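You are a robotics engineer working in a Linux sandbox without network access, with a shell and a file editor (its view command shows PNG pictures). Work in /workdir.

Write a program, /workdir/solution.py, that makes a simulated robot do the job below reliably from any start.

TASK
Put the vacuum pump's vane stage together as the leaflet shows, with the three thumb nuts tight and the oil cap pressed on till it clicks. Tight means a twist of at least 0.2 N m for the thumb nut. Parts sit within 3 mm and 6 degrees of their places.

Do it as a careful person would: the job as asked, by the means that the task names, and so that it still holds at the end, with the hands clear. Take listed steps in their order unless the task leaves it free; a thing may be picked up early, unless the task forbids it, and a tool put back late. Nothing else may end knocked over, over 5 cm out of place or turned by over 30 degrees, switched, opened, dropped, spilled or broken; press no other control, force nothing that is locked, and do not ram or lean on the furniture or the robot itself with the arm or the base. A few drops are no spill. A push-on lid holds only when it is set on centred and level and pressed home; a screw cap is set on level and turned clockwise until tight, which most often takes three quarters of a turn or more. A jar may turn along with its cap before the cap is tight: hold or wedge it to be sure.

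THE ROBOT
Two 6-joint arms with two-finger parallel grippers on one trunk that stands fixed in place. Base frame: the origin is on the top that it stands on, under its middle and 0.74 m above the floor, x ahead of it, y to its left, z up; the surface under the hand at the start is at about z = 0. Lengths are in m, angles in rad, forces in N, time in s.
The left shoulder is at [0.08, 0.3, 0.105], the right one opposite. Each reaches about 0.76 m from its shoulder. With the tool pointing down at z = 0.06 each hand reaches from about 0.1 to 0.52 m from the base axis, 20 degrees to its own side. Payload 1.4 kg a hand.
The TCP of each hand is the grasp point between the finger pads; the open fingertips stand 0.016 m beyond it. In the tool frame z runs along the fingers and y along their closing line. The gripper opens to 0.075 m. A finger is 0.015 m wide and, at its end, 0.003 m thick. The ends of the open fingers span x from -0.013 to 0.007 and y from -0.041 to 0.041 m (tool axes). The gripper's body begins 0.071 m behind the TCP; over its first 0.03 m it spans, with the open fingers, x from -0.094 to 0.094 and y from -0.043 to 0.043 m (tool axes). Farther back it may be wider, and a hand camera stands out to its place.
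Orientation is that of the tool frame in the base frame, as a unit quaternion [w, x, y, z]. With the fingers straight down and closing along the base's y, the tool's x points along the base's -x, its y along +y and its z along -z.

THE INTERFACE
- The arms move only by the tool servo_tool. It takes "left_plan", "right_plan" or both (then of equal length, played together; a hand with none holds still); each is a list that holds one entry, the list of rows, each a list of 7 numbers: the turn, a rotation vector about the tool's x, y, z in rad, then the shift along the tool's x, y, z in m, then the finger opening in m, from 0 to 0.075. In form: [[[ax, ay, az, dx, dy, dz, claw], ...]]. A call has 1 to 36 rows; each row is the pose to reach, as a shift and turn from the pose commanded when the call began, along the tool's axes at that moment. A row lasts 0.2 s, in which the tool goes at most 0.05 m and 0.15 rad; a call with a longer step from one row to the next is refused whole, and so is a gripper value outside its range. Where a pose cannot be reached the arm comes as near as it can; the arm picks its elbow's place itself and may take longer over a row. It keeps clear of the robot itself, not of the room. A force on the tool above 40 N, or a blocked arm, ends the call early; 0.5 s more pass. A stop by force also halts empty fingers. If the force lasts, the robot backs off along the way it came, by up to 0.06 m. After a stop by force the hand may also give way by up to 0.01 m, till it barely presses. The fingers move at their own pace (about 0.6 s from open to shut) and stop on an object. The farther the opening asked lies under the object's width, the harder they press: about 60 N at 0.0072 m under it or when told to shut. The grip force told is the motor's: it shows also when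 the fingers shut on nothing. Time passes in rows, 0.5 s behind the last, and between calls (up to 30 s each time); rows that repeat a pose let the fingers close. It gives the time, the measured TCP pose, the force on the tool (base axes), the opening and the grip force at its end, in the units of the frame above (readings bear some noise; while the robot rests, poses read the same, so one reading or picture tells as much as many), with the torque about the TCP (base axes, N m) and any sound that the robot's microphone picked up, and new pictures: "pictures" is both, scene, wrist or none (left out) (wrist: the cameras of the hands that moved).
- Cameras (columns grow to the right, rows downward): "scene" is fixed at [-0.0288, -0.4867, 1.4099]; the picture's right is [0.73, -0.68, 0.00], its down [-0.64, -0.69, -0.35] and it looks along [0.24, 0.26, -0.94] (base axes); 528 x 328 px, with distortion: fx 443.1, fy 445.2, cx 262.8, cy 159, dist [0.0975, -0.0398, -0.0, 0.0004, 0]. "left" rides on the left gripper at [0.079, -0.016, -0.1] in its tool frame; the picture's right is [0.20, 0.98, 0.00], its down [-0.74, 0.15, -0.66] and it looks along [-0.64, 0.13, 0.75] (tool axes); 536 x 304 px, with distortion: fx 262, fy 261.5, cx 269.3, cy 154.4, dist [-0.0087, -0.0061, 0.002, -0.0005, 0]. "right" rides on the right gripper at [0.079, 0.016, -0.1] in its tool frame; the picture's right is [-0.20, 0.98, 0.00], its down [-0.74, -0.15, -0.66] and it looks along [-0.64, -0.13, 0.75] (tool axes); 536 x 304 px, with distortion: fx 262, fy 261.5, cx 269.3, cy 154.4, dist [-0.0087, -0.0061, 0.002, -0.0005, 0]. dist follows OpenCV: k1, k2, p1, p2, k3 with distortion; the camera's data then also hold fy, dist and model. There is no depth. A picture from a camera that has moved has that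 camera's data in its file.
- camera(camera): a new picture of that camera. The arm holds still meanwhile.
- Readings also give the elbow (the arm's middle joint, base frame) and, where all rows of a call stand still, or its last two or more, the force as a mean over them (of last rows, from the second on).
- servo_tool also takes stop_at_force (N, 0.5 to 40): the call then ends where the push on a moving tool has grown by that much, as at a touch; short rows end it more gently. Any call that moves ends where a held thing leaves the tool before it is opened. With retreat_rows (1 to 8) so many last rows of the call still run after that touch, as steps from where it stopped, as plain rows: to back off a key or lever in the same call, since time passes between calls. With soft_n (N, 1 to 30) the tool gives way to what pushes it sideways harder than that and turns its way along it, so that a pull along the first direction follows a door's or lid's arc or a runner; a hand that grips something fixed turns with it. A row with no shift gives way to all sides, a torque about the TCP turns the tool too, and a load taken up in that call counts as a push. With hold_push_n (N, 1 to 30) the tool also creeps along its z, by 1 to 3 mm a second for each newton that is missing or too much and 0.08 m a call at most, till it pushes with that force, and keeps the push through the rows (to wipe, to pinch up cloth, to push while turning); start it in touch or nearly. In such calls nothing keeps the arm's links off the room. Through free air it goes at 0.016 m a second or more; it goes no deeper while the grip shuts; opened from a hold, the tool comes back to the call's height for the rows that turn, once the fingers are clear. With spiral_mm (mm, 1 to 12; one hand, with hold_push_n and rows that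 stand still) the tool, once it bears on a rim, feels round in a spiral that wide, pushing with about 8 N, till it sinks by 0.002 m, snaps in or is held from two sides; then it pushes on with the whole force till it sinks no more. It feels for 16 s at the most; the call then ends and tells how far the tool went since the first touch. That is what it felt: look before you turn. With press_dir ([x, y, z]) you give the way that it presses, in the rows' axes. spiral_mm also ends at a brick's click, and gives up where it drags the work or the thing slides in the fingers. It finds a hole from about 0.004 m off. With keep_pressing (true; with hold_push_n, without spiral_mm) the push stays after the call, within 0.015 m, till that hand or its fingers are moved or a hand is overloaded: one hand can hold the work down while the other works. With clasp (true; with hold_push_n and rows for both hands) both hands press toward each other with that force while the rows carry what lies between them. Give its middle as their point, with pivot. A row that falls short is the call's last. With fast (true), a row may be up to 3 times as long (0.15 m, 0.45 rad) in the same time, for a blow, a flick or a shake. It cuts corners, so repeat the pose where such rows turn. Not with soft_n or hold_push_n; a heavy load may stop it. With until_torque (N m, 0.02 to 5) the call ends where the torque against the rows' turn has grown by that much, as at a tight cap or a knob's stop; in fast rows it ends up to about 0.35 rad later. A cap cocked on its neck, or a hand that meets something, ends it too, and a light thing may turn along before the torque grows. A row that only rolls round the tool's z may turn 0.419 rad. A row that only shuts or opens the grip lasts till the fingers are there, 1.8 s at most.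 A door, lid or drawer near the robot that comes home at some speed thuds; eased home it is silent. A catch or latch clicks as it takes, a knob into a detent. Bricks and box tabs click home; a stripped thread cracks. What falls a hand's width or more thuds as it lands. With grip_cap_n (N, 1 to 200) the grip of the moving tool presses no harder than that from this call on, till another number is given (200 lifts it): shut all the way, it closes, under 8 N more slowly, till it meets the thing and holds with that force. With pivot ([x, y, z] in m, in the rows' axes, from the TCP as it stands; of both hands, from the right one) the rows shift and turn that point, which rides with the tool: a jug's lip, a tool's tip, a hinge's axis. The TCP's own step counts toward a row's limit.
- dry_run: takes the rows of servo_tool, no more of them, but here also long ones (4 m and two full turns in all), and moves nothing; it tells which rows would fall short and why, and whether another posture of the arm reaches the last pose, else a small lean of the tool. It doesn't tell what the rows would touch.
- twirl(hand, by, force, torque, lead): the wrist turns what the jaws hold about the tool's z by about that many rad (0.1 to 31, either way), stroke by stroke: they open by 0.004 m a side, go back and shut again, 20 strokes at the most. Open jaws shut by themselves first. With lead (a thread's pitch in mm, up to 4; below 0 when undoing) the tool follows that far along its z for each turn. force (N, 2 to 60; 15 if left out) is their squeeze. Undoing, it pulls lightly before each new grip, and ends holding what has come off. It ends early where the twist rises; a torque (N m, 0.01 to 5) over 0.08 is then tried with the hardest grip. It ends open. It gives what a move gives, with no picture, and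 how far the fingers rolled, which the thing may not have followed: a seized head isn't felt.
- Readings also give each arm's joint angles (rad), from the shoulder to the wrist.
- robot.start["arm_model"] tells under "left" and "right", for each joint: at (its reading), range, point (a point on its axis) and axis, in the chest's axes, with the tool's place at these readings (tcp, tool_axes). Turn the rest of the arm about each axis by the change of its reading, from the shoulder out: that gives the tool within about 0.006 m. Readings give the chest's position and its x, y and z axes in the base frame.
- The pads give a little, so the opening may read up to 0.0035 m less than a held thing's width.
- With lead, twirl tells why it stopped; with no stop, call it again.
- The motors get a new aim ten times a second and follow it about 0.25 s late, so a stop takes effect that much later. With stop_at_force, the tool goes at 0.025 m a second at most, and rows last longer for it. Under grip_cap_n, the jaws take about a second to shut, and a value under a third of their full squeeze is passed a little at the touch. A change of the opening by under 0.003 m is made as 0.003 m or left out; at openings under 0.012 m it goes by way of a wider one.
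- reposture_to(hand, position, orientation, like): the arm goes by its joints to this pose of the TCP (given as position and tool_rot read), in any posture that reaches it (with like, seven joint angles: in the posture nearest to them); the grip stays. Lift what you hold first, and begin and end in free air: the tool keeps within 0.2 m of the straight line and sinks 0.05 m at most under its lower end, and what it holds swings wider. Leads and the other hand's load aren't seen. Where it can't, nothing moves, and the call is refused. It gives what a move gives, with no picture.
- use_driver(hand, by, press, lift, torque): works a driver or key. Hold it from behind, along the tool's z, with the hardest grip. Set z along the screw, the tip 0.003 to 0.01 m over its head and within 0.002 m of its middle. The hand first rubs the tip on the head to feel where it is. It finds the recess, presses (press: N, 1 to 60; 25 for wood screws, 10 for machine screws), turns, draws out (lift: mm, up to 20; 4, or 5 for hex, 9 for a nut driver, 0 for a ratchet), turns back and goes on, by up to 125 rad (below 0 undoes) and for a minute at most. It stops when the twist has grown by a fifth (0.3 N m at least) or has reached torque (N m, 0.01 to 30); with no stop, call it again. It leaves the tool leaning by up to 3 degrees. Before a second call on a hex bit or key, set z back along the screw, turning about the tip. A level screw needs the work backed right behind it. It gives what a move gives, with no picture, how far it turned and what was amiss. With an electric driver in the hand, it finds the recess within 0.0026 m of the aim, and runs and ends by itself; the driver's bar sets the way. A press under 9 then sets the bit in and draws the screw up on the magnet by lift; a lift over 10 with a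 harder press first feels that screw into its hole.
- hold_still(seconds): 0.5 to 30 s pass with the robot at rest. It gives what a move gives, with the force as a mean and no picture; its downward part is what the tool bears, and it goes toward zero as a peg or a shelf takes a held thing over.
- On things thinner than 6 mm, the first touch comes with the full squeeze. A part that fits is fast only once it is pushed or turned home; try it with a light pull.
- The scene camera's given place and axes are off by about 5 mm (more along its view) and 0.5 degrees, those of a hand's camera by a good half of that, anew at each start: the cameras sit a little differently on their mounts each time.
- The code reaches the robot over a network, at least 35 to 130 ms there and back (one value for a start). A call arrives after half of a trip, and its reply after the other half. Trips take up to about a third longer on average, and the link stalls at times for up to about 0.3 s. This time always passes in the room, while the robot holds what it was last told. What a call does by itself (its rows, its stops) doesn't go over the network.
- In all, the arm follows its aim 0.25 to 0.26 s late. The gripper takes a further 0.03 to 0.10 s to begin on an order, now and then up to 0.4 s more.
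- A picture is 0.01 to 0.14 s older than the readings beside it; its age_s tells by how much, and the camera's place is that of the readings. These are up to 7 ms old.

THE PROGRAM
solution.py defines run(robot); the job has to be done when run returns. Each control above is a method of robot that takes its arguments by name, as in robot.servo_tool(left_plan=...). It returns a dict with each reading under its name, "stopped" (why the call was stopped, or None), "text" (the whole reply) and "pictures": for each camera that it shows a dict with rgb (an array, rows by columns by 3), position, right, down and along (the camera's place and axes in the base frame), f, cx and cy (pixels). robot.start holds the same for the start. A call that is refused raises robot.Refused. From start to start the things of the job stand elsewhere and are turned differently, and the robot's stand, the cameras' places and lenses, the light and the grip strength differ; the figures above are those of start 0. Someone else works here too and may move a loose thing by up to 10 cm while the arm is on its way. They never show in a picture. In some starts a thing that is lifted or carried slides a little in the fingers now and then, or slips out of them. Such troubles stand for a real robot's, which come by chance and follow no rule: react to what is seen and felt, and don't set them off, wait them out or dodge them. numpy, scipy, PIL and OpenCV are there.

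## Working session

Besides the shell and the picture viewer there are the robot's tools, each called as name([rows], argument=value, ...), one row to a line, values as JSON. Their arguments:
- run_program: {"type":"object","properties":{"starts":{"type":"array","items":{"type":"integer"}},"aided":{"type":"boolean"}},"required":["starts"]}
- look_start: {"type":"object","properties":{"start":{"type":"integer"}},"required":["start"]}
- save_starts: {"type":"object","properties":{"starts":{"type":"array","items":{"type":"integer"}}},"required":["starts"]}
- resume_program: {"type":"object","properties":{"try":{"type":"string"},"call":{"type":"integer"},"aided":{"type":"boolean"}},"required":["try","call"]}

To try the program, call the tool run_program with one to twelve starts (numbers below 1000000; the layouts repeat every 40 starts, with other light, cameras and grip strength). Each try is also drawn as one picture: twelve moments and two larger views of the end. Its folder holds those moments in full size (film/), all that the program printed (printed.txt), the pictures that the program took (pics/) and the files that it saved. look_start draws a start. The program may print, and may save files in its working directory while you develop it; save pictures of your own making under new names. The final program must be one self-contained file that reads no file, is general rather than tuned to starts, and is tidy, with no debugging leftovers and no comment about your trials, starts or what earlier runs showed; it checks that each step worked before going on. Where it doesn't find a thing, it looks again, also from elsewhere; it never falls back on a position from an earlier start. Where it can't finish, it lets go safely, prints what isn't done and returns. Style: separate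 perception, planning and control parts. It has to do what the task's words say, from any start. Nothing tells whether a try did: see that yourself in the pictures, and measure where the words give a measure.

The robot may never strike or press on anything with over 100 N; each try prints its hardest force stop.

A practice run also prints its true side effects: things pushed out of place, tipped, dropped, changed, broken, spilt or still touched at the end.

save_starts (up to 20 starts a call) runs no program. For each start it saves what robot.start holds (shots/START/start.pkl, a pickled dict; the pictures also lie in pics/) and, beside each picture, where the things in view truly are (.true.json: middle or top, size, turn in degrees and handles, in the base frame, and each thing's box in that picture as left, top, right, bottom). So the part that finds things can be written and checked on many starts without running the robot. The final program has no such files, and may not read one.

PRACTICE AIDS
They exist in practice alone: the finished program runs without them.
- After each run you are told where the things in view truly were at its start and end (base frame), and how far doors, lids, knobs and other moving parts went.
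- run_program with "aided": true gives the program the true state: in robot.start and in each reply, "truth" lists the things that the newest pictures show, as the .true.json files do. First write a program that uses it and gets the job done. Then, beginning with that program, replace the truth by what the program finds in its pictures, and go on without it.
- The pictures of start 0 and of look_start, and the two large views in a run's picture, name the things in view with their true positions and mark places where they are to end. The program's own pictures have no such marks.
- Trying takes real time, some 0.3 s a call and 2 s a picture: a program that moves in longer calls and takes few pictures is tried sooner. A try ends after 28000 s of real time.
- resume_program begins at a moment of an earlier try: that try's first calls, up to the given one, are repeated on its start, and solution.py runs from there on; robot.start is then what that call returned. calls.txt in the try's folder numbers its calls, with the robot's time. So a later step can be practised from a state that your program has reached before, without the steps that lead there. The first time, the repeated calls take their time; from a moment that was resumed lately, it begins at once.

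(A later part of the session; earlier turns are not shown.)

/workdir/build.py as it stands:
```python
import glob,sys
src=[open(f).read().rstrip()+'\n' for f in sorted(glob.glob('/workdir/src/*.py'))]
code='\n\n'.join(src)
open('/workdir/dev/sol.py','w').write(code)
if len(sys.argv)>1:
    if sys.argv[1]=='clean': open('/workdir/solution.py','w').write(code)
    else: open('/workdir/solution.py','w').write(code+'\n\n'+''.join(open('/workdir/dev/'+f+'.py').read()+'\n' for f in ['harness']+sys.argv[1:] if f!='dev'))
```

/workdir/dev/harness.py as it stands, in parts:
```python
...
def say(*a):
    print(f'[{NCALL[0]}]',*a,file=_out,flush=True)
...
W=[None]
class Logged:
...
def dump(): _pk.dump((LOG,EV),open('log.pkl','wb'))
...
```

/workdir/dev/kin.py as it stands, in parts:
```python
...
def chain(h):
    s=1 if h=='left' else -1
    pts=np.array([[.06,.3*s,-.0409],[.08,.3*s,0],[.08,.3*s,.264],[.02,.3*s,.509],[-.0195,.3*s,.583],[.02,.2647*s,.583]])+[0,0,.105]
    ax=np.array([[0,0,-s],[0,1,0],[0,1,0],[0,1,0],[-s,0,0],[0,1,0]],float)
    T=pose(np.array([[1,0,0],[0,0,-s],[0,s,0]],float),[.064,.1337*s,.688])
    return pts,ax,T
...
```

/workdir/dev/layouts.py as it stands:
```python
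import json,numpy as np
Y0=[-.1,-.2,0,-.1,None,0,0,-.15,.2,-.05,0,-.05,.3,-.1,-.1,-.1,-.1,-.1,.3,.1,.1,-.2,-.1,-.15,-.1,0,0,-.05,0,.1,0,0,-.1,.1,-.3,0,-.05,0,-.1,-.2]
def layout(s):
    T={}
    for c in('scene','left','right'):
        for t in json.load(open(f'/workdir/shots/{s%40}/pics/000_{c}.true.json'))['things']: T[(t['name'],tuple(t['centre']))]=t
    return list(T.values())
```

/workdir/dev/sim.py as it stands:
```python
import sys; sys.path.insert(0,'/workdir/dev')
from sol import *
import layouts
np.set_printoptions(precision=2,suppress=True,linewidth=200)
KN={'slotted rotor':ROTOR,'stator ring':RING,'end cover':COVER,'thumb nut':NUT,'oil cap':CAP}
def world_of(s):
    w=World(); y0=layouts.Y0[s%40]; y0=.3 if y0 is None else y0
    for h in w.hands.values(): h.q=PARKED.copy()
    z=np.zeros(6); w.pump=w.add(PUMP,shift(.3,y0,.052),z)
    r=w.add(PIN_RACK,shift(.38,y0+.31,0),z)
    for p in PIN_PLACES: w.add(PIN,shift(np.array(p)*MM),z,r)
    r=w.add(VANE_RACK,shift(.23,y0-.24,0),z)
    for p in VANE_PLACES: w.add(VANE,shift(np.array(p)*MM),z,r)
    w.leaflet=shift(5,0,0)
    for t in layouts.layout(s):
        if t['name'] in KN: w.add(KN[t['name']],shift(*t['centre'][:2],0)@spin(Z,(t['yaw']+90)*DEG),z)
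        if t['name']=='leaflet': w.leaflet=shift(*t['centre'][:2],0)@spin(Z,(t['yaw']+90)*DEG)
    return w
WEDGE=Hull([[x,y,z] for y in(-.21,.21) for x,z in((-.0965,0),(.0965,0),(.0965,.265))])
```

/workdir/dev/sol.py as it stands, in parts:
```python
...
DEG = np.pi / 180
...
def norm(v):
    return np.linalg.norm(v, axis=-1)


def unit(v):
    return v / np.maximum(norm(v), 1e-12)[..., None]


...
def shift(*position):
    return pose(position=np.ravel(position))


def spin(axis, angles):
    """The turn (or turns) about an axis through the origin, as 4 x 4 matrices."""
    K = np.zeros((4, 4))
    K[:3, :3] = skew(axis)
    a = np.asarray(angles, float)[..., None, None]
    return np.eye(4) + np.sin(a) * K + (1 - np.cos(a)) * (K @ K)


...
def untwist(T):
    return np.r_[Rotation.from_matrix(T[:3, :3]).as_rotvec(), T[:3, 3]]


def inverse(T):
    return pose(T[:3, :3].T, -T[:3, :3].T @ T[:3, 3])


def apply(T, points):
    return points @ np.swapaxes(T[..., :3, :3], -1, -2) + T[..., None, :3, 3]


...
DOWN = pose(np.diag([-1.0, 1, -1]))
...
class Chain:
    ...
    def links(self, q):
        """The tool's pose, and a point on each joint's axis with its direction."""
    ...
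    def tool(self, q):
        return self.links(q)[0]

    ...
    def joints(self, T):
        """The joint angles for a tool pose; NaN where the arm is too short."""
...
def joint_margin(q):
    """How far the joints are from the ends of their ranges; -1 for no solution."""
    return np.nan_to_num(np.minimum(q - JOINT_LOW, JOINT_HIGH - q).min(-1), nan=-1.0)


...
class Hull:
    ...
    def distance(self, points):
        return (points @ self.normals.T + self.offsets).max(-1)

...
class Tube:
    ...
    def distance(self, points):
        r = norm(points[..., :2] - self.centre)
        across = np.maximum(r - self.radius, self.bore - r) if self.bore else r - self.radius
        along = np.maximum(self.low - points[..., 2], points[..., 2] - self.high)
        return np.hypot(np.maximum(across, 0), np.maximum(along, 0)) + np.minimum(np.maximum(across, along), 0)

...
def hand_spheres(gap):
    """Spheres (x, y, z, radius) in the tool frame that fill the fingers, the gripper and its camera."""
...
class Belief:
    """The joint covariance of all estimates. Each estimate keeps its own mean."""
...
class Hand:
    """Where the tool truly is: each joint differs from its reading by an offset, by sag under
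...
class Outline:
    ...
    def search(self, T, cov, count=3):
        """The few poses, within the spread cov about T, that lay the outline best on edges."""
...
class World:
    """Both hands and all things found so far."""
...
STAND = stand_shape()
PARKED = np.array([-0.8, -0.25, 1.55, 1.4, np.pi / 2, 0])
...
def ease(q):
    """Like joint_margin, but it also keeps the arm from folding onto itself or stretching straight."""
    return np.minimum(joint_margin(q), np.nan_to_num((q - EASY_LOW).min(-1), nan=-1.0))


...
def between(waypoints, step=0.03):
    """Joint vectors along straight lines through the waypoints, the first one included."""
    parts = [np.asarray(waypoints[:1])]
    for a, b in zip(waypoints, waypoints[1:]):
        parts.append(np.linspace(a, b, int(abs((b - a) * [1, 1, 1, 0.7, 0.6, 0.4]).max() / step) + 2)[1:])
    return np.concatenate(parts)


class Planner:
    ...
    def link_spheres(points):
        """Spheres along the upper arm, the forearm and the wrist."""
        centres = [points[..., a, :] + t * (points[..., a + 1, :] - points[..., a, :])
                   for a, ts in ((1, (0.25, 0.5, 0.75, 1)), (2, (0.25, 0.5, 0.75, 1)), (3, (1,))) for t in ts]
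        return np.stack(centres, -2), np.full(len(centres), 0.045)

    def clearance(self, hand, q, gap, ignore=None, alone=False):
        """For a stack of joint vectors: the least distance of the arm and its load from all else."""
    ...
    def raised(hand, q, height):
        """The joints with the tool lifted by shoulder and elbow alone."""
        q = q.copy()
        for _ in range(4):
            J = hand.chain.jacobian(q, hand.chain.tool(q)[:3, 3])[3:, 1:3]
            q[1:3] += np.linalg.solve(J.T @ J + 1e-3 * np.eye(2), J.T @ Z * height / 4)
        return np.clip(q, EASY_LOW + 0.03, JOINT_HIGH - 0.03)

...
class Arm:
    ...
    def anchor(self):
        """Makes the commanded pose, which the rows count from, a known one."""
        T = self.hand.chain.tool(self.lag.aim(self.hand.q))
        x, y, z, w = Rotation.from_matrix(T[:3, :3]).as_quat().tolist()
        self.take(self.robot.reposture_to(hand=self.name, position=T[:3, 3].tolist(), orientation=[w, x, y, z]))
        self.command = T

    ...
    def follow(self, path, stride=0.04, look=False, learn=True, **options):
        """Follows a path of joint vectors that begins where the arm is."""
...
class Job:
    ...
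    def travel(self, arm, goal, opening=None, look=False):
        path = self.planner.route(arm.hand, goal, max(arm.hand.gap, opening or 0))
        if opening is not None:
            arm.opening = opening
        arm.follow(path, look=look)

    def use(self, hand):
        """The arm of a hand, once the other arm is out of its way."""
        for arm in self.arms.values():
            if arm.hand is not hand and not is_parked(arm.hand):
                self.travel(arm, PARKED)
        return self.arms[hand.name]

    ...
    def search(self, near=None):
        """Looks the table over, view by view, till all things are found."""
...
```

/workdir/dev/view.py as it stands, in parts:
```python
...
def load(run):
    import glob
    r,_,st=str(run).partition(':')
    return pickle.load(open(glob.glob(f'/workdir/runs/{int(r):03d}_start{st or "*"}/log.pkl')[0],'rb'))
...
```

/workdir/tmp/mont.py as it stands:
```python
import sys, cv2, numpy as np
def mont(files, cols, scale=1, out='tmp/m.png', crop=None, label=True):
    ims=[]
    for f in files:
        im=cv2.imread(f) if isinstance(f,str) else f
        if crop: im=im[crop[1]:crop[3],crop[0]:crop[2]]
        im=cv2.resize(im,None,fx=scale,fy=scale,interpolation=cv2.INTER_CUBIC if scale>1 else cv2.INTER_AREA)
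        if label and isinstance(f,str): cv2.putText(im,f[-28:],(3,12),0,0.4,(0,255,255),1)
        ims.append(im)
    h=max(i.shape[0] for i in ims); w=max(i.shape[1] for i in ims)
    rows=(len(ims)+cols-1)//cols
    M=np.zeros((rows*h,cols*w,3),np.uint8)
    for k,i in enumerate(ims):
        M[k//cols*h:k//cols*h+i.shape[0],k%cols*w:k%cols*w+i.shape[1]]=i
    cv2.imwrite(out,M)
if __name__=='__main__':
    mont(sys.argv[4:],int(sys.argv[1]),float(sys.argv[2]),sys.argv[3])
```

run_program(starts=[5,19,18,7], aided=true)

```text
start 5: the program ran to its end; ended at 349 s after 163 calls; force stops 0; side effects: none; picture: runs/018_start5/film.png
truly, at the start (base frame, m): dowel pin middle [0.38, 0.332, 0.021], turned -90.0 degrees; dowel pin middle [0.38, 0.288, 0.021], turned -90.0 degrees; slotted rotor middle [0.212, 0.296, 0.014], turned 171.0 degrees; stator ring middle [0.155, 0.139, 0.014], turned 162.0 degrees; vane middle [0.23, -0.183, 0.018], turned 0.0 degrees; vane middle [0.23, -0.221, 0.018], turned 0.0 degrees; vane middle [0.23, -0.259, 0.018], turned 0.0 degrees; vane middle [0.23, -0.297, 0.018], turned 0.0 degrees; end cover middle [0.341, -0.316, 0.016], turned -120.0 degrees; thumb nut middle [0.133, -0.01, 0.011], turned -99.0 degrees; thumb nut middle [0.041, -0.169, 0.011], turned 110.0 degrees; thumb nut middle [0.42, -0.059, 0.011], turned 78.0 degrees; oil cap middle [0.169, -0.131, 0.008], turned 30.0 degrees; leaflet middle [0.636, -0.101, 0.133], turned -88.0 degrees; oil can middle [0.66, 0.5, 0.093], turned -75.0 degrees; parts bin middle [0.62, -0.58, 0.063], turned -92.0 degrees
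truly, at the end (base frame, m): dowel pin middle [0.323, -0.041, 0.063], turned -150.0 degrees; dowel pin middle [0.323, 0.041, 0.06], turned -48.0 degrees; slotted rotor middle [0.297, 0.0, 0.066], turned 0.0 degrees; stator ring middle [0.309, 0.0, 0.066], turned -90.0 degrees; end cover middle [0.31, 0.0, 0.096], turned -90.0 degrees; thumb nut middle [0.133, -0.01, 0.011], turned -99.0 degrees; thumb nut middle [0.041, -0.169, 0.011], turned 110.0 degrees; thumb nut middle [0.42, -0.059, 0.011], turned 78.0 degrees; oil cap middle [0.169, -0.131, 0.008], turned 30.0 degrees; leaflet middle [0.636, -0.101, 0.133], turned -88.0 degrees

start 19: the program ran to its end; ended at 254 s after 92 calls; force stops 0; side effects: vp stator is still touched; picture: runs/018_start19/film.png
truly, at the start (base frame, m): dowel pin middle [0.38, 0.432, 0.021], turned -90.0 degrees; dowel pin middle [0.38, 0.388, 0.021], turned -90.0 degrees; slotted rotor middle [0.523, 0.337, 0.014], turned 87.0 degrees; stator ring middle [0.107, 0.128, 0.014], turned 80.0 degrees; vane middle [0.23, -0.121, 0.018], turned 0.0 degrees; vane middle [0.23, -0.159, 0.018], turned 0.0 degrees; vane middle [0.23, -0.197, 0.018], turned 0.0 degrees; end cover middle [0.33, -0.325, 0.016], turned 118.0 degrees; thumb nut middle [0.415, 0.02, 0.011], turned -22.0 degrees; thumb nut middle [0.283, -0.085, 0.011], turned -111.0 degrees; thumb nut middle [0.402, 0.223, 0.011], turned 142.0 degrees; oil cap middle [0.322, -0.033, 0.008], turned 163.0 degrees; leaflet middle [0.569, -0.132, 0.133], turned -95.0 degrees; parts bin middle [0.62, -0.48, 0.063], turned -92.0 degrees; oil can middle [0.66, 0.6, 0.093], turned -75.0 degrees
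truly, at the end (base frame, m): dowel pin middle [0.323, 0.14, 0.061], turned -46.0 degrees; dowel pin middle [0.323, 0.059, 0.061], turned -105.0 degrees; slotted rotor middle [0.297, 0.1, 0.066], turned 0.0 degrees; stator ring middle [0.304, 0.088, 0.116], turned -90.0 degrees; vane middle [0.23, -0.083, 0.018], turned 0.0 degrees; vane middle [0.23, -0.121, 0.018], turned 0.0 degrees; vane middle [0.23, -0.159, 0.018], turned 0.0 degrees; vane middle [0.23, -0.197, 0.018], turned 0.0 degrees; end cover middle [0.33, -0.325, 0.016], turned 118.0 degrees; thumb nut middle [0.415, 0.02, 0.011], turned -22.0 degrees; thumb nut middle [0.283, -0.085, 0.011], turned -111.0 degrees; thumb nut middle [0.402, 0.223, 0.011], turned 142.0 degrees; oil cap middle [0.322, -0.033, 0.008], turned 163.0 degrees; leaflet middle [0.569, -0.132, 0.133], turned -95.0 degrees
le "solution.py", line 1583, in run
    ins(job,Seat(RING,pump,np.eye(4),51,14))
    ~~~^^^^^^^^^^^^^^^^^^^^^^^^^^^^^^^^^^^^^
  File "solution.py", line 1573, in ins
    if e[5]>seat.release+.004: raise Trouble('stuck')
                               ^^^^^^^^^^^^^^^^^^^^^^
<run_path>.Trouble: stuck

start 18: the program ran to its end; ended at 385 s after 159 calls; force stops 0; side effects: none; picture: runs/018_start18/film.png
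truly, at the start (base frame, m): dowel pin middle [0.38, 0.632, 0.021], turned -90.0 degrees; dowel pin middle [0.38, 0.588, 0.021], turned -90.0 degrees; slotted rotor middle [0.181, 0.615, 0.014], turned 12.0 degrees; stator ring middle [0.346, 0.479, 0.014], turned 1.0 degrees; end cover middle [0.329, -0.069, 0.016], turned -74.0 degrees; thumb nut middle [0.073, 0.155, 0.011], turned -8.0 degrees; thumb nut middle [0.17, 0.39, 0.011], turned 137.0 degrees; thumb nut middle [0.06, 0.072, 0.011], turned -27.0 degrees; oil cap middle [0.466, 0.517, 0.008], turned -159.0 degrees; parts bin middle [0.62, -0.28, 0.063], turned -92.0 degrees; leaflet middle [0.602, 0.061, 0.133], turned -86.0 degrees
truly, at the end (base frame, m): dowel pin middle [0.324, 0.259, 0.06], turned 106.0 degrees; dowel pin middle [0.324, 0.341, 0.062], turned -91.0 degrees; stator ring middle [0.309, 0.3, 0.066], turned -90.0 degrees; end cover middle [0.296, 0.308, 0.096], turned 30.0 degrees; thumb nut middle [0.073, 0.155, 0.011], turned -8.0 degrees; thumb nut middle [0.06, 0.072, 0.011], turned -27.0 degrees; oil cap middle [0.466, 0.517, 0.008], turned -159.0 degrees; leaflet middle [0.602, 0.061, 0.133], turned -86.0 degrees

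start 7: the program ran to its end; ended at 235 s after 89 calls; force stops 0; side effects: vp stator is still touched; picture: runs/018_start7/film.png
truly, at the start (base frame, m): dowel pin middle [0.38, 0.182, 0.021], turned -90.0 degrees; dowel pin middle [0.38, 0.138, 0.021], turned -90.0 degrees; slotted rotor middle [0.189, 0.078, 0.014], turned -80.0 degrees; stator ring middle [0.598, -0.001, 0.014], turned 173.0 degrees; end cover middle [0.345, -0.562, 0.016], turned 143.0 degrees; thumb nut middle [0.179, -0.254, 0.011], turned -148.0 degrees; thumb nut middle [0.407, 0.001, 0.011], turned -141.0 degrees; oil cap middle [0.273, 0.016, 0.008], turned -86.0 degrees; leaflet middle [0.639, -0.397, 0.133], turned -96.0 degrees; oil can middle [0.66, 0.35, 0.093], turned -75.0 degrees
truly, at the end (base frame, m): dowel pin middle [0.323, -0.11, 0.062], turned -106.0 degrees; stator ring middle [0.596, -0.002, 0.014], turned 171.0 degrees; end cover middle [0.345, -0.562, 0.016], turned 143.0 degrees; thumb nut middle [0.32, -0.338, 0.011], turned -162.0 degrees; thumb nut middle [0.407, 0.001, 0.011], turned -141.0 degrees; oil cap middle [0.273, 0.016, 0.008], turned -86.0 degrees; oil can middle [0.66, 0.35, 0.093], turned -75.0 degrees; leaflet middle [0.639, -0.397, 0.133], turned -96.0 degrees
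,seat)
              ~~~~~^^^^^^^^^^
  File "solution.py", line 1560, in bring
    arm,thing=job.pick(thing,seat); say(tru(arm,thing.name)); job.present(arm,thing,seat)
              ~~~~~~~~^^^^^^^^^^^^
  File "solution.py", line 1461, in pick
    raise Trouble("missed")
<run_path>.Trouble: missed
```

```bash
cd /workdir; COLS=170 dev/tr 18:5 17 | grep -v -e "^\[[0-9]*\] \[('" -e CHECK -e "at grip" -e doubt | cut -c1-150 | awk '{printf "%s;  ", $0} /left \[/{print ""}' | sed 's/  */ /g' | cut -c1-900
```

```text
[18] grip dowel pin left 0.7395667832760038 yaw -14.803283718064511 pitch 10.0 0.008; [23] gap 6.7 8.0 51.2; [24] in hand [-0.19 -0.23 0.02 -0.41 0.1 -0.42]; [25] presented [-0.23 0.29 -0. ] [-2.04 -1.76 9.95]; [27] hover [0.05 0.02 0. ] [-1.07 0.31 3.17]; [28] hover [0.08 0.11 0. ] [-0.94 0.27 4.78]; [29] hover [-0.07 -0.01 0. ] [-0.18 -0.57 3.91]; [30] down [-0.07 -0.15 0. ] [ 0.33 -0.07 -2.77]; [31] servo_tool left rows 2 t 87.1 gap 0.0067 F [0.8, -1.8, 0.9] M [0.03, -0.01, -0.04] stopped in row 2 (left hand): it sank and bears again, or is; [31] spiral [-1. -0.2 -0. ] [ 0.26 -0.09 -9.88]; [33] in [ 0.26 -0.13 0. ] [ 0.51 -0.05 -10.07]; [35] left [-0.13 0.08 0. ] [ 0.05 -0.08 -7.7 ]; 
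[35] grip dowel pin left 0.7323380259130905 yaw 15.719942586780338 pitch 10.0 0.008; [39] gap 6.7 8.0 50.9; [40] in hand [-0.04 -0.41 -0.23 -0.41 -0.01 0.89]; [41] presented [ 0.11 -0.03 -0. ] [ 2.99 -1.71 6.44]; [43] hover [ 0.2 0.25 -0. ] [-0.94 0.13 1.48]; [44] hover [0.09 0.06 0. ] [-0.28 -0.38 5.11]; [45] down [0.13 0.01 0. ] [-1.6 -0.55 -1. ]; [46] servo_tool left rows 2 t 121.7 gap 0.0067 F [0.4, 0.2, 1.0] M [0.05, 0.03, -0.02] stopped in row 2 (left hand): it sank and bears again, or is ; [46] spiral [ 0.22 -0.43 -0. ] [ 1.31 0.47 -6.55]; [48] in [ 0.2 -0.35 -0. ] [ 1.31 0.45 -6.56]; [50] left [-0.2 0.26 -0. ] [ 0.45 0.28 -6.14]; 
[50] grip rotor left 1.3765429267106644 yaw 37.228827048411766 pitch -0.0 0.052000000000000005; [54] gap 51.1 52.0 50.8; [55] in hand [-0.18 -0.45 -0.37 0.45 -0.04 0.61]; [56] presented [-0.05 -0.7 1.3 ] [ 0.34 -2.27 8.44]; [58] hover [-0.33 -0.53 -0.1 ] [ 2.32 -0.48 2.38]; [59] hover [-0.03 -0.27 0.12] [0.14 0.18 2.43]; [60] down [-0.07 -0.29 0.08] [ 0.15 -0.11 -8.41]; [61] in [ 0.14 -0.17 0.05] [ 0.01 0. -24.9 ]; [63] left [-0.09 -0.12 -0.04] [ 0.14 -0.09 -25.21]; 
[63] grip stator ring left 1.7321648742617648 yaw -107.64454302998823 pitch 20.0 0.0078; [67] gap 9.6 7.8 50.9; [68] in hand [ 0.34 -0.45 1.31 -1.17 0.32 0.69]; [69] presented [ 2.42 1.56 -0.37] [-6.57 8.61 3.25]; [71] hover [1.01 0.13 0.21] [-3.2 4.81 1.75]; [73] hover [ 1.03 0.17 -0.51] [-2.89 4.46 1.82]; [74] hover [0.76 0.15 0.01] [-1.75 2.91 1.77]; [75] hover [ 0.46 0.36 -0.02] [-2.08 2.39 2.2 ]; [76] down [-0.16 -0.41 0.07] [-0.5 0.57 -5.29]; [77] in [ 0.55 0.3 -0.11] [ -0.29 0.25 -41.52]; [79] left [ 0.15 -0.3 0.3 ] [ -0.45 0.36 -50.91]; 
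[82] grip vane right 2.51568611240765 yaw 0.21294529448759725 pitch 10.0 0.0056; [86] servo_tool right rows 7 t 205.5 gap 0.0218 F [0.5, 0.3, 0.9] M [-0.03, 0.0, -0.04] {'right hand out of reach, approached as far as the arm can; [88] servo_tool right rows 6 t 207.4 gap 0.0218 F [-0.2, 0.5, 1.1] M [-0.02, 0.02, -0.02] {'right hand out of reach, approached as far as the arm c; [90] servo_tool right rows 6 t 209.6 gap 0.0218 F [1.3, -0.7, 1.8] M [0.01, 0.25, -0.01] {'right hand out of reach, approached as far as the arm ca; [92] gap 4.4 5.6 50.7; [93] servo_tool right rows 7 t 213.6 gap 0.0 F [0.1, 0.8, -2.0] M [-0.02, -0.03, 0.01] stopped in row 4 (right hand): the held thing left the tool; ; [93] in hand [-0.04 0.63 0.27 1.95 0.05 11.06]; [95] presented [0.49 0.13 0.75] [-0.08 4.04 7.9 ]; [97] hover [-0.22 -0.01 -0.31] [ 2.01 -2.31 2.57]; [98] hover [ 0.04 0.19 -0.24] [ 0.1 -0.94 4.35]; 
[104] grip vane right 2.070035201363168 yaw 0.4550347043264879 pitch 10.0 0.0056; [108] gap 5.199999999999999 5.6 50.9; [109] in hand [-0.08 -1.48 -0.21 -0.46 0.03 0.88]; [110] presented [-0.09 0.37 0.41] [ 0.91 0.1 11.3 ]; [112] hover [ 0.14 0.72 -0.14] [-1.66 -0.4 2.08]; [113] hover [-0.05 0.32 0.34] [-0.25 -0.58 3.12]; [114] hover [ 0.02 -0.15 0.17] [0.05 1.1 5.18]; [115] hover [-0.02 -0.02 -0.02] [-0.25 0.05 4.74]; [116] down [-0.03 0.18 -0.03] [-0.48 0.09 -6.02]; [117] in [0. 0.16 0.01] [ -0.69 0.43 -15.59]; [119] left [0. 0. 0.] [ 0. 0. -28.]; 
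[119] grip vane right 1.821978366159046 yaw 0.759008071168706 pitch 10.0 0.0056; [123] gap 5.199999999999999 5.6 51.3; [124] in hand [-0.01 -1.22 -0.25 0.14 -0.02 0.45]; [125] presented [ 0.16 -0.05 0.44] [-2.55 4.7 9.61]; [127] hover [-0.13 0.05 0.23] [ 1.24 -1.05 1.95]; [128] hover [ 0.08 -0.1 -0.04] [-0.45 1.23 6.56]; [129] hover [ 0.17 -0.18 0.22] [0.42 1.17 5.6 ]; [130] hover [ 0.07 -0.1 0.06] [0.1 0.38 3.83]; [131] down [ 0.22 -0.18 0.03] [-0.58 -0.38 -5.3 ]; [132] in [-0.06 0.06 0.05] [ -0.52 -0.4 -16.14]; [134] left [0. 0. 0.] [ 0. 0. -28.]; 
[134] grip vane right 1.730040877076358 yaw 0.6211841455027763 pitch 10.0 0.0056; [139] gap 5.199999999999999 5.6 51.0; [140] in hand [ 0.01 -0.1 0.05 -1.24 -0.01 -0.61]; [141] presented [0.16 0.12 0.42] [0.65 0.71 9.69]; [143] hover [ 0. -0.12 -0.01] [-0.38 0.38 4.07]; [144] hover [0.3 0.16 0.09] [-1.19 0.93 3.52]; [145] hover [-0.2 -0.52 -0.32] [ 1.96 -0.81 6.59]; [146] hover [ 0.26 0.2 -0.01] [-1.37 1.24 2.86]; [147] down [-0.06 -0.12 -0.05] [-0.26 -0.21 -4.64]; [148] in [ 0.01 0.09 -0.06] [ -0.75 0.08 -14.53]; [150] left [0. 0. 0.] [ 0. 0. -28.]; 
[150] grip end cover right 0.717259793604287 yaw 75.63126368050736 pitch 20.0 0.026000000000000002; [154] gap 26.599999999999998 26.0 51.3; [155] in hand [ 0.11 0.47 0.25 -0.47 -0.07 0.43]; [156] presented [ 0. -0.09 0.79] [ 4.5 0.62 11.12]; [158] hover [-0.34 -0.11 -0.12] [-1.01 -1.14 5.43]; [159] hover [-0.16 0.02 0.1 ] [-0.56 -0.08 4.83]; [160] down [ 0.11 -0.14 -0.18] [ 0.15 0.12 -6.25]; [161] in [-0.3 -0.21 0.05] [ -0.21 -0.12 -22.33]; [163] left [-0.15 -0.48 -0.08] [ -0.96 0.24 -23.1 ]; 
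```

```bash
cd /workdir && COLS=170 dev/tr 18:19 74 | grep -v -e "^  " -e "^Trace"; echo; COLS=170 dev/tr 18:7 76 99 v | grep -v -e "^  " -e "^Trace" | grep -v -e "see [^s]"
```

```text
[76] at grip [ 0.55  0.03 -0.36] [-0.94 -0.72 -3.1 ]
[77] at grip [-0.21 -0.01  0.37] [ 0.06  1.31 -0.23]
[78] gap 9.6 7.8 49.8
[79] in hand [ 0.43 -0.03  0.88 -0.55 -0.17 -0.22]
[79] [(' ring', [107, 132, 36], 80.0, 0)]
[81] presented [-3.93  2.72  1.24] [-12.16 -16.44  -2.27]
[83] hover [-3.72  2.69  0.86] [-11.8  -16.52  -2.34]
[85] hover [-2.49  1.42 -0.12] [ -6.27 -11.7    1.6 ]
[87] hover [-2.63  1.84  0.71] [ -7.1  -12.45  -0.57]
[89] hover [-2.71  1.24  0.05] [ -5.26 -12.47  -0.45]
[89] [(' ring', [304, 88, 116], -90.0, 3)]
[91] down [-1.87  0.76 -0.09] [ -5.32 -12.43  -0.07]
[92]   servo_tool right rows 2 t 253.7 gap 0.0096 F [-2.2, -5.4, 3.7] M [-0.22, 0.2, -0.18]  {'the right tool went since the first touch': [-0.0001, -0.0001, -0.0002]}
[92] spiral [-1.41  1.64  0.28] [ -5.68 -12.3   -0.2 ]
[92] [(' ring', [304, 88, 116], -90.0, 3)]
[92] Traceback (most recent call last):
<run_path>.Trouble: stuck


[76]   servo_tool right rows 7 t 209.3 gap 0.0511 F [0.0, 0.4, -4.0] M [0.01, -0.01, -0.01]  
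[76] in hand [ 0.16 -0.24 -0.01 -0.93 -0.14 -0.61]
[76] [('rotor', [188, 76, 40], -80.0, 0)]
[77]   servo_tool right rows 14 t 213.1 gap 0.0511 F [-1.0, -0.8, -4.3] M [-0.02, 0.04, -0.01]  
[77] presented [-0.26  0.94 -0.6 ] [-3.63 -1.88 11.06]
[78]   reposture_to right rows 0 t 214.0 gap 0.0511 F [0.4, 0.7, -2.8] M [0.0, -0.03, 0.01]  
[79]   servo_tool right rows 5 t 215.5 gap 0.0511 F [-0.3, 0.6, -3.7] M [-0.06, -0.03, 0.02]  
[79] hover [ 0.2   0.07 -0.13] [ 0.09 -0.01  4.17]
[79] [('rotor', [297, -151, 95], -90.0, 0)]
[80]   servo_tool right rows 5 t 217.2 gap 0.0511 F [-0.9, -0.6, -3.6] M [0.0, -0.01, 0.0]  
[80] down [ 0.31 -0.14  0.03] [-0.04  0.45 -5.71]
[81]   servo_tool right rows 6 t 219.1 gap 0.0511 F [0.4, 0.3, -3.7] M [-0.06, -0.03, -0.04]  
[81] in [ 0.3  -0.15 -0.  ] [ -0.11   0.48 -24.54]
[81] [('rotor', [297, -150, 66], -90.0, 1)]
[82]   servo_tool right rows 3 t 220.4 gap 0.0583 F [0.9, 0.2, -0.5] M [0.02, 0.02, 0.01]  
[83]   servo_tool right rows 7 t 222.4 gap 0.0583 F [0.8, 0.6, 0.2] M [0.02, 0.01, 0.0]  
[83] left [0.01 0.15 0.06] [ -0.13  -0.28 -24.53]
[83] [('l pin', [323, -110, 62], -106.0, 1), ('l pin', [324, -191, 59], -148.0, 0), ('rotor', [297, -150, 66], -90.0, 0)]
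[83] CHECKPOINT
[83] grip stator ring right 3.1883726569595274 yaw 7.232420467071778 pitch 50.0 0.0078
[84]   servo_tool right rows 21 t 227.6 gap 0.0242 F [1.7, 1.2, 0.8] M [0.0, -0.02, 0.04]  
[84]      see stator ri sup 0.58 len 1541 chi  17.7 [ 0.   0.1 -0.4 -2.  -1.6 -0.1]
[85]   reposture_to right rows 0 t 228.5 gap 0.0242 F [1.8, 0.7, 0.0] M [0.02, -0.01, -0.01]  
[86]   servo_tool right rows 7 t 230.5 gap 0.0242 F [1.3, 1.0, -0.3] M [0.0, 0.0, -0.03]  
[86]      see stator ri sup 0.59 len 1526 chi  22.2 [-0.5  0.  -0.1 -0.   0.2 -0.3]
[86] at grip [-0.27  0.1   0.14] [-0.16  1.38  1.5 ]
[87]   servo_tool right rows 5 t 232.2 gap 0.0242 F [1.4, 0.8, 0.4] M [-0.02, -0.01, -0.01]  
[87]      see stator ri sup 0.59 len 1542 chi  18.5 [-0.4 -0.  -0.2  0.1 -0.1 -0.3]
[87] at grip [ 0.    0.17 -0.11] [ 1.5  -0.5   0.72]
[88]   servo_tool right rows 5 t 233.8 gap 0.0242 F [-0.4, -1.6, 0.3] M [0.01, 0.0, -0.02]  
[88]      see stator ri sup 0.57 len 1532 chi  13.7 [-0.2  0.1 -0.4  0.5  0.5 -0.2]
[88] at grip [0.1  0.23 0.06] [ 0.07 -0.74 -0.02]
[89]   servo_tool right rows 4 t 235.3 gap 0.0103 F [-2.4, -1.0, -0.3] M [0.08, -0.09, -0.05]  
[89] gap 10.3 7.8 56.2
[89] Traceback (most recent call last):
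<run_path>.Trouble: missed
```

```bash
cd /workdir && COLS=600 dev/tr 18:5 86 86 | cut -c80-; COLS=600 dev/tr 18:5 93 93 | head -1 | cut -c80-;  COLS=600 dev/tr 18:5 31 31 | head -1 | cut -c80-; python - <<'EOF'
import json
d=json.load(open('/workdir/shots/5/pics/000_scene.true.json')); print(d.keys(), d['things'][0]); 
EOF
python dev/view.py 18:5 86 93 117 119 134 150 -s 1 -c 3
```

```text
.0, -0.04]  {'right hand out of reach, approached as far as the arm can': "row 4 (row 4: the arm would meet the robot's body; short by 0.012 m and 0.0 rad)"}

03, 0.01] stopped in row 4 (right hand): the held thing left the tool; the commanded pose is now the measured one {'stopped in row 4 (right hand)': 'the held thing left the tool; the commanded pose is now the measured one'}
01, -0.04] stopped in row 2 (left hand): it sank and bears again, or is held from two sides; the commanded pose is now the measured one {'the left tool went since the first touch': [-0.0003, 0.0004, -0.0073], 'stopped in row 2 (left hand)': 'it sank and bears again, or is held from two sides; the commanded pose is now the measured one'}
dict_keys(['time_s', 'things']) {'name': 'dowel pin', 'centre': [0.38, 0.332, 0.021], 'size': [0.008, 0.008, 0.034], 'yaw': -90.0, 'tilt': 0, 'foot_top_z': [0.004, 0.038]}
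```

View /workdir/tmp/a.png

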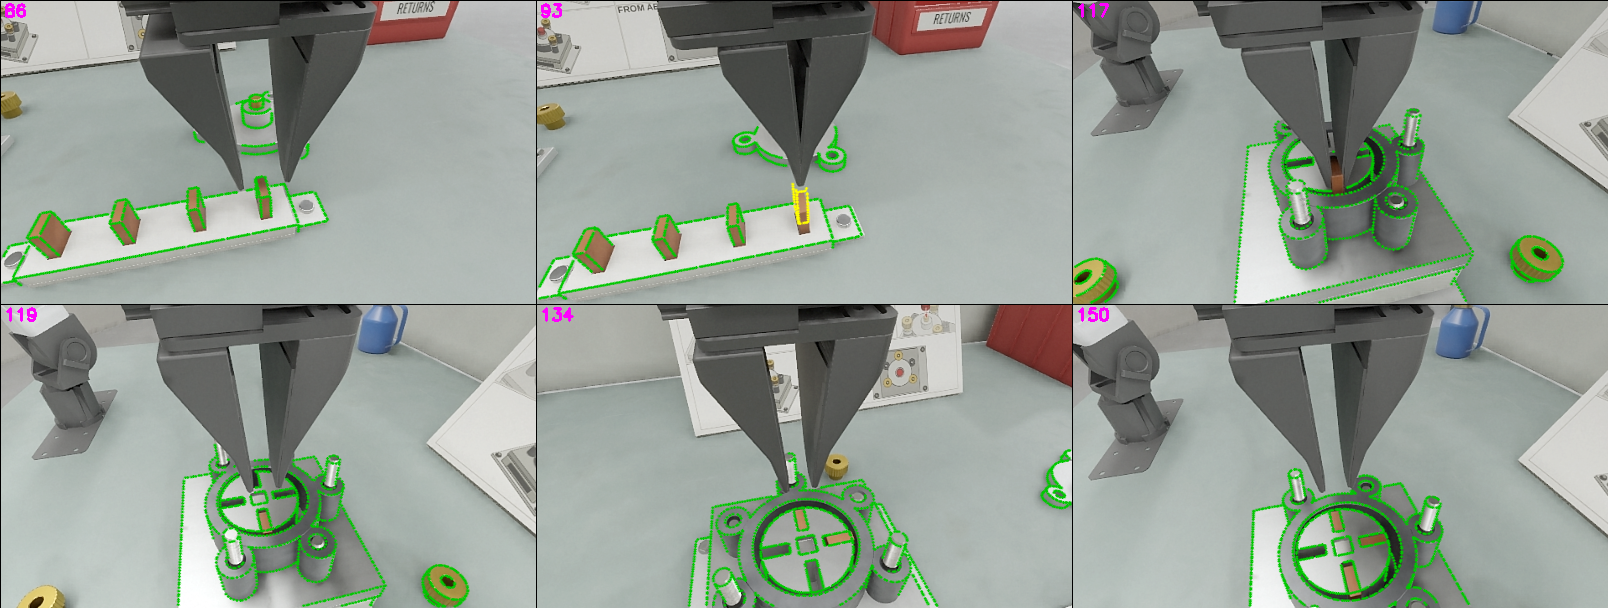

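```bash
cd /workdir && cat > dev/e4.py <<'EOF'
def run(robot):
    robot=Logged(robot); job=Job(robot); w=W[0]=job.world; rng=np.random.default_rng(int(1e4*robot.start['left_position'][0])); out=[]
    try:
        for arm in job.arms.values(): arm.follow(between([arm.hand.q, job.planner.raised(arm.hand, arm.hand.q, 0.1), PARKED]))
        for name in ('right','left'):
            arm=job.use(w.hands[name]); h=arm.hand; ch=h.chain
            job.travel(arm,ch.joints(shift(.27,.2*ch.side,.16)@spin(Y,-.3)@DOWN)); arm.anchor(); n=0
            while n<170:
                T=shift(rng.uniform(-.05,.3),rng.uniform(-.05,.55)*ch.side,rng.uniform(.015,.07))@spin(Z,rng.uniform(-3.2,3.2))@spin(Y,-rng.uniform(-20,50)*DEG)@DOWN
                q=ch.joints(T)
                if joint_margin(q)<.05 or ease(q)<-.15: continue
                c=job.planner.clearance(h,q[None],.03,alone=True)[0]
                low=(apply(T,hand_spheres(.03)[:,:3])[:,2]-hand_spheres(.03)[:,3]).min()
                if not -.025<c<.002 or low<c+.002: continue
                d=unit(rng.normal(0,1,3)+[0,0,.7]); L=np.array([ch.joints(shift(d*s)@T) for s in np.linspace(.07,0,15)])
                if joint_margin(L).min()<.03 or job.planner.clearance(h,L[:1],.03,alone=True)[0]<.025: continue
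                P=np.linspace(h.q,L[0],21)[1:]
                if job.planner.clearance(h,P,.03,alone=True).min()<.02: continue
                Q=np.r_[P,L]; rows=[[*untwist(inverse(arm.command)@t).tolist(),.03] for t in ch.tool(Q)]
                try: r=robot.robot.dry_run(**{name+'_plan':[rows]})
                except robot.Refused as e: say('ref',e); n+=1; continue
                out.append((name,Q,r['text'])); n+=1
    except Exception: say(_tb.format_exc()); print(_tb.format_exc()[-300:])
    _pk.dump(out,open('dry.pkl','wb'))
EOF
python build.py e4; cat > tmp/load.py <<'EOF'
import sys,pickle,glob; sys.path.insert(0,'/workdir/dev')
from view import *
np.set_printoptions(precision=0,suppress=True,linewidth=220)
for run in ('18:5','18:18','18:19'):
    LOG,EV=load(run); names={e['n']:e for e in EV if e['ev']=='sight' and e['held']}
    for e in EV:
        if e['ev']=='follow' and e['load']>.1 and e['n'] in names and names[e['n']]['name']!='rotor':
            s=names[e['n']]; h=Hand(Belief(),e['hand']); local=h.camera.local@s['fit']; T,pts,ax=h.chain.links(e['end'])
            c=apply(T@local,np.array([[.003,0,.012]])); lev=(np.cross(c-pts,-Z)*ax).sum(-1)
            print(run,e['n'],s['name'][-5:],'lever',(1e3*lev)[1:],'moved',(1e3*(e['end']-e['start']))[1:],'off',(1e3*(e['aims'][-2]-e['end']))[1:],'miss',(1e3*(e['end']-e['marks'][-1]))[1:])
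EOF
python tmp/load.py
```

```text
18:5 68  ring lever [163. 238.  -8.  36. -11.] moved [-29. -91. 126.   2.  -2.] off [-37. -40.  27.  -4.   2.] miss [ 7.  7. -8.  2. -2.]
18:5 69  ring lever [358. 294.  43.  -3.  -8.] moved [ 531. -846.  292.  578. 1911.] off [ -2. -49.  -2.  21.  26.] miss [ 11.  12.  21.   6. -11.]
18:5 71  ring lever [362. 301.  49.  -3.  -9.] moved [ -9.  24. -39.  -0.   3.] off [-51.   4. -52. -26.  19.] miss [ 3.  3. 19.  5. -3.]
18:5 73  ring lever [363. 300.  49.  -2.  -9.] moved [  4.  -5.  -1.  -3. -14.] off [  9. -47. -44. -31.  -7.] miss [-2.  9.  9.  8. -8.]
18:5 74  ring lever [365. 301.  49.  -2.  -9.] moved [ 4. -5.  1. -1.  9.] off [  8. -46. -45. -32.  17.] miss [-0.  6.  8.  7.  0.]
18:5 75  ring lever [365. 301.  50.  -1.  -9.] moved [-0. -2.  0. -7. -1.] off [ -7. -47. -45. -26.  -7.] miss [-1.  6.  6. -0.  0.]
18:5 76  ring lever [367. 304.  52.  -1. -10.] moved [ -3.  36. -42.  -2.   0.] off [-30.   4. -43.  -6.   3.] miss [-2.  1.  3. -1.  0.]
18:5 77  ring lever [368. 299.  47.  -0.  -9.] moved [  23.  110. -114.   -2.    0.] off [ -3.   5. -41. -25.  -9.] miss [11.  0.  1.  2.  3.]
18:5 155 cover lever [251. 243.  -0.  23.  -2.] moved [-37. -91. 126.  -1.  -0.] off [-31. -24.  26.  -3.   0.] miss [ 2. -5.  2. -1. -0.]
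18:5 156 cover lever [362. 272.  22.  23.  -2.] moved [ 318. -717.  253.   47.  443.] off [ 11. -28.  30.  20.  16.] miss [ 5. -1. -6. -2.  2.]
18:5 158 cover lever [362. 275.  24.  22.  -2.] moved [-11.  37. -33.   2.   4.] off [-37.  12. -31.  19.  17.] miss [-4. -2. -1. -0.  1.]
18:5 159 cover lever [362. 274.  23.  22.  -2.] moved [ 1.  0.  2.  1. -0.] off [17. -2. 23. -2. 17.] miss [-2. -0.  0.  1. -1.]
18:5 160 cover lever [362. 274.  22.  23.  -2.] moved [ -0.  43. -41.  -3.   6.] off [-17.  11. -32.  -8.  15.] miss [ 1. -1.  1. -2.  3.]
18:5 161 cover lever [362. 276.  24.  23.  -2.] moved [ -8.  77. -75.  -1.  -6.] off [-13.   3. -24.  17. -11.] miss [-6.  8. -8. -4. -3.]
18:18 76  ring lever [363. 288.  43.  30. -11.] moved [-19. -70. 120.  -0.   0.] off [-64. -50.  12.  -3.  -1.] miss [14. 12.  6. -0.  0.]
18:18 77  ring lever [224. 245.  -6.  27.  -9.] moved [ -369.    41.   524.  -303. -1157.] off [-45.  -2.  32. -37. -12.] miss [10. 10. -8.  7. -7.]
18:18 79  ring lever [227. 248.  -4.  28.  -9.] moved [ -0.  26. -36.  -5.   4.] off [-44.   6. -25. -37.  18.] miss [  8.   1. -13.   6.  -1.]
18:18 80  ring lever [226. 247.  -4.  29. -10.] moved [-1.  1.  4. -5.  1.] off [-46. -15.  32. -33.  21.] miss [ 8.  1. -8.  0. -4.]
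18:18 81  ring lever [226. 247.  -4.  29. -10.] moved [-0. -1.  1.  1.  1.] off [-49. -17.  32. -11.  23.] miss [ 8. -1. -6.  1. -5.]
18:18 82  ring lever [224. 247.  -5.  29. -10.] moved [-7.  6.  1.  0.  1.] off [-44.  -2.  32. -21.  23.] miss [ 2.  5. -4.  1. -4.]
18:18 83  ring lever [224. 248.  -4.  29. -10.] moved [ -3.  40. -39.  -0.   4.] off [-43.   3. -32. -20.  20.] miss [ 0.  3. -3.  1.  0.]
18:18 84  ring lever [223. 247.  -4.  29. -10.] moved [   3.  124. -126.    0.   -0.] off [  6.  -1. -30. -10.   6.] miss [-1.  8. -5.  1. -1.]
18:18 151 cover lever [441. 270.  18. -10.   2.] moved [ -24. -111.  112.    0.   -1.] off [-38. -24.  30.  -1.   1.] miss [-14.  -8.  -0.   0.  -1.]
18:18 152 cover lever [215. 257.   6.  -2.   0.] moved [-865.  796.   43.  136.  813.] off [-28.  13.  23.  18.  14.] miss [-3. -4.  7.  3.  2.]
18:18 154 cover lever [219. 258.   6.  -2.   0.] moved [ 11.  26. -38.   1.   5.] off [ 15.  12. -28.  21.  13.] miss [-6. -3. -2. -1.  3.]
18:18 155 cover lever [218. 256.   4.  -2.   0.] moved [ 3.  1.  4.  1. -4.] off [ 16.  11.  28.   6. -14.] miss [-5. -1.  1.  0. -1.]
18:18 156 cover lever [219. 255.   3.  -2.   0.] moved [  5.  37. -39.   2.   2.] off [ 12.  14. -31.   5.  11.] miss [ 1. -4.  1.  1.  0.]
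18:18 157 cover lever [218. 255.   3.  -2.   0.] moved [ -1.  70. -70.  -2.  -0.] off [ -2.  11. -29.  -9.  -2.] miss [-1. -1. -1. -1.  0.]
18:19 79  ring lever [412. 221. -30.  32. -12.] moved [  11. -110.   98.    0.   -0.] off [  6. -50.  48.  -4.   0.] miss [  7.  16. -24.   0.  -0.]
18:19 81  ring lever [435. 289.  43.  -0.  -9.] moved [-219.   49.   59.  644. 2549.] off [  7. -15. -24.  24.  38.] miss [  5.  25.  36.  -1. -17.]
18:19 83  ring lever [436. 290.  44.  -1.  -9.] moved [-1.  2. -2.  1.  7.] off [ -61.    2. -106.   31.   36.] miss [  7.   2.  69.  -8. -13.]
18:19 85  ring lever [442. 296.  50.  -3. -11.] moved [  1. -10. -13.  12.  14.] off [-62. -38. -92.  25.  28.] miss [ 5. -4. 53.  3. -1.]
18:19 87  ring lever [441. 296.  50.  -3. -11.] moved [ -7.  18. -14.  -1. -15.] off [-53.  -6. -78. -10.  -4.] miss [ -4.  15.  37.  -0. -14.]
18:19 89  ring lever [442. 297.  51.  -5. -11.] moved [ 0. -1. -0. 11. 12.] off [-35. -46. -87.  22.  31.] miss [ 1.  6. 43.  4. -3.]
18:19 91  ring lever [442. 302.  55.  -5. -12.] moved [-24.  41. -32.   0.   4.] off [ -45.   18. -104.  -24.   28.] miss [-12.  -9.  58.   5.   0.]
```

run_program(starts=[5], aided=true)

```text
start 5: the program ran to its end; ended at 75 s after 351 calls; force stops 0; side effects: none; picture: runs/019_start5/film.png
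truly, at the start (base frame, m): dowel pin middle [0.38, 0.332, 0.021], turned -90.0 degrees; dowel pin middle [0.38, 0.288, 0.021], turned -90.0 degrees; slotted rotor middle [0.212, 0.296, 0.014], turned 171.0 degrees; stator ring middle [0.155, 0.139, 0.014], turned 162.0 degrees; vane middle [0.23, -0.183, 0.018], turned 0.0 degrees; vane middle [0.23, -0.221, 0.018], turned 0.0 degrees; vane middle [0.23, -0.259, 0.018], turned 0.0 degrees; vane middle [0.23, -0.297, 0.018], turned 0.0 degrees; end cover middle [0.341, -0.316, 0.016], turned -120.0 degrees; thumb nut middle [0.133, -0.01, 0.011], turned -99.0 degrees; thumb nut middle [0.041, -0.169, 0.011], turned 110.0 degrees; thumb nut middle [0.42, -0.059, 0.011], turned 78.0 degrees; oil cap middle [0.169, -0.131, 0.008], turned 30.0 degrees; leaflet middle [0.636, -0.101, 0.133], turned -88.0 degrees; oil can middle [0.66, 0.5, 0.093], turned -75.0 degrees; parts bin middle [0.62, -0.58, 0.063], turned -92.0 degrees
truly, at the end (base frame, m): dowel pin middle [0.38, 0.332, 0.021], turned -90.0 degrees; dowel pin middle [0.38, 0.288, 0.021], turned -90.0 degrees; slotted rotor middle [0.212, 0.296, 0.014], turned 171.0 degrees; stator ring middle [0.155, 0.139, 0.014], turned 162.0 degrees; vane middle [0.23, -0.183, 0.018], turned 0.0 degrees; vane middle [0.23, -0.221, 0.018], turned 0.0 degrees; vane middle [0.23, -0.259, 0.018], turned 0.0 degrees; vane middle [0.23, -0.297, 0.018], turned 0.0 degrees; end cover middle [0.341, -0.316, 0.016], turned -120.0 degrees; thumb nut middle [0.133, -0.01, 0.011], turned -99.0 degrees; thumb nut middle [0.041, -0.169, 0.011], turned 110.0 degrees; thumb nut middle [0.42, -0.059, 0.011], turned 78.0 degrees; oil cap middle [0.169, -0.131, 0.008], turned 30.0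 degrees
```

```bash
cd /workdir && cat > tmp/dry.py <<'EOF'
import sys,pickle,re,collections; sys.path.insert(0,'/workdir/dev')
from sim import *
D=pickle.load(open('runs/019_start5/dry.pkl','rb')); print(len(D))
C=collections.Counter(re.sub(r'[-\d.]+','#',t)[:150] for n,Q,t in D)
for k,v in C.most_common(6): print(v,repr(k))
print([t for n,Q,t in D if 'body' in t][0][:700])
EOF
python tmp/dry.py
```

```text
340
112 'every row is in reach'
19 "left hand would fall short: row #, #, # (row #: the arm would meet the robot's body; short by # m and # rad; no clear posture reaches the last pose fr"
17 "right hand would fall short: row #, #, # (row #: the arm would meet the robot's body; short by # m and # rad; no clear posture reaches the last pose f"
16 "right hand would fall short: row #, #, #, #, #, #, #, # (row #: the arm would meet the robot's body; short by # m and # rad; no clear posture reaches "
16 "left hand would fall short: row #, #, #, # (row #: the arm would meet the robot's body; short by # m and # rad; no clear posture reaches the last pose"
15 "left hand would fall short: row # (row #: the arm would meet the robot's body; short by # m and # rad; no clear posture reaches the last pose from her"
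right hand would fall short: row 30, 31, 32, 33, 34, 35 (row 30: the arm would meet the robot's body; short by 0.005 m and 0.0 rad; no clear posture reaches the last pose from here; it does with the tool turned by [-0.436, 0.297, -0.035] rad about the base axes)
```

```bash
cd /workdir && cat > tmp/dry2.py <<'EOF'
import sys,pickle,re,collections; sys.path.insert(0,'/workdir/dev')
from sim import *
D=pickle.load(open('runs/019_start5/dry.pkl','rb')); w=World(); P=Planner(w)
FREE=[];HIT=[];early=0
for n,Q,t in D:
    m=re.search(r"\(row (\d+): the arm would meet",t)
    if 'every row' in t: FREE+=[(n,q) for q in Q[-4:]]
    elif m:
        k=int(m.group(1))-1
        if k<21: early+=1
        HIT.append((n,Q[k])); FREE+=[(n,q) for q in Q[max(0,k-2):k]]
print(len(FREE),len(HIT),early)
def parts(n,q):
    h=w.hands[n]; T,points,_=h.chain.links(q); S=hand_spheres(.03); own=apply(T,S[:,:3]); links,_=P.link_spheres(points); d={}
    grp=np.where(S[:,2]>-.07,'fing',np.where(S[:,3]<.02,'body',np.where(S[:,3]<.03,'cam','motor')))
    for g in set(grp):
        m=grp==g
        d[g,'upper']=(norm(own[m,None]-links[None,:3])-S[m,3:]-.03).min()
        for k,nm in enumerate(('mastfoot','mast','foot','col','foot','col')):
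            d[g,nm]=min(d.get((g,nm),1),(STAND.solids[k].distance(own[m])-S[m,3]).min())
    d['link','mast']=STAND.solids[1].distance(links).min()-.045
    k=min(d,key=d.get); return k,d[k]*1e3
R=collections.defaultdict(lambda:[[],[]])
for i,L in enumerate((FREE,HIT)):
    for n,q in L: k,d=parts(n,q); R[tuple(map(str,k))][i].append(d)
for k,(f,h) in sorted(R.items()): print(k,'free',len(f),np.percentile(f,[0,10,50]).round() if f else'','hit',len(h),np.percentile(h,[0,10,50,90,100]).round() if h else '')
pickle.dump((FREE,HIT),open('tmp/dry.pkl','wb'))
EOF
python tmp/dry2.py
```

```text
878 215 2
('body', 'col') free 177 [-4.  3. 11.] hit 86 [-7. -1.  5. 22. 29.]
('body', 'mast') free 119 [-13.  -7.   1.] hit 29 [-16. -11.  -2.   9.  38.]
('cam', 'col') free 471 [-25. -12.  -1.] hit 85 [-17. -11.  -2.  12.  34.]
('cam', 'mast') free 76 [-17. -10.   1.] hit 8 [-20. -18.  -0.  12.  12.]
('cam', 'mastfoot') free 2 [10. 11. 12.] hit 1 [6. 6. 6. 6. 6.]
('cam', 'upper') free 12 [-14. -11.   1.] hit 2 [-6. -6. -5. -3. -3.]
('fing', 'mast') free 2 [5. 5. 6.] hit 1 [1. 1. 1. 1. 1.]
('fing', 'mastfoot') free 4 [17. 18. 20.] hit 2 [13. 13. 14. 15. 15.]
('link', 'mast') free 15 [-4. -3.  1.] hit 1 [3. 3. 3. 3. 3.]
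```

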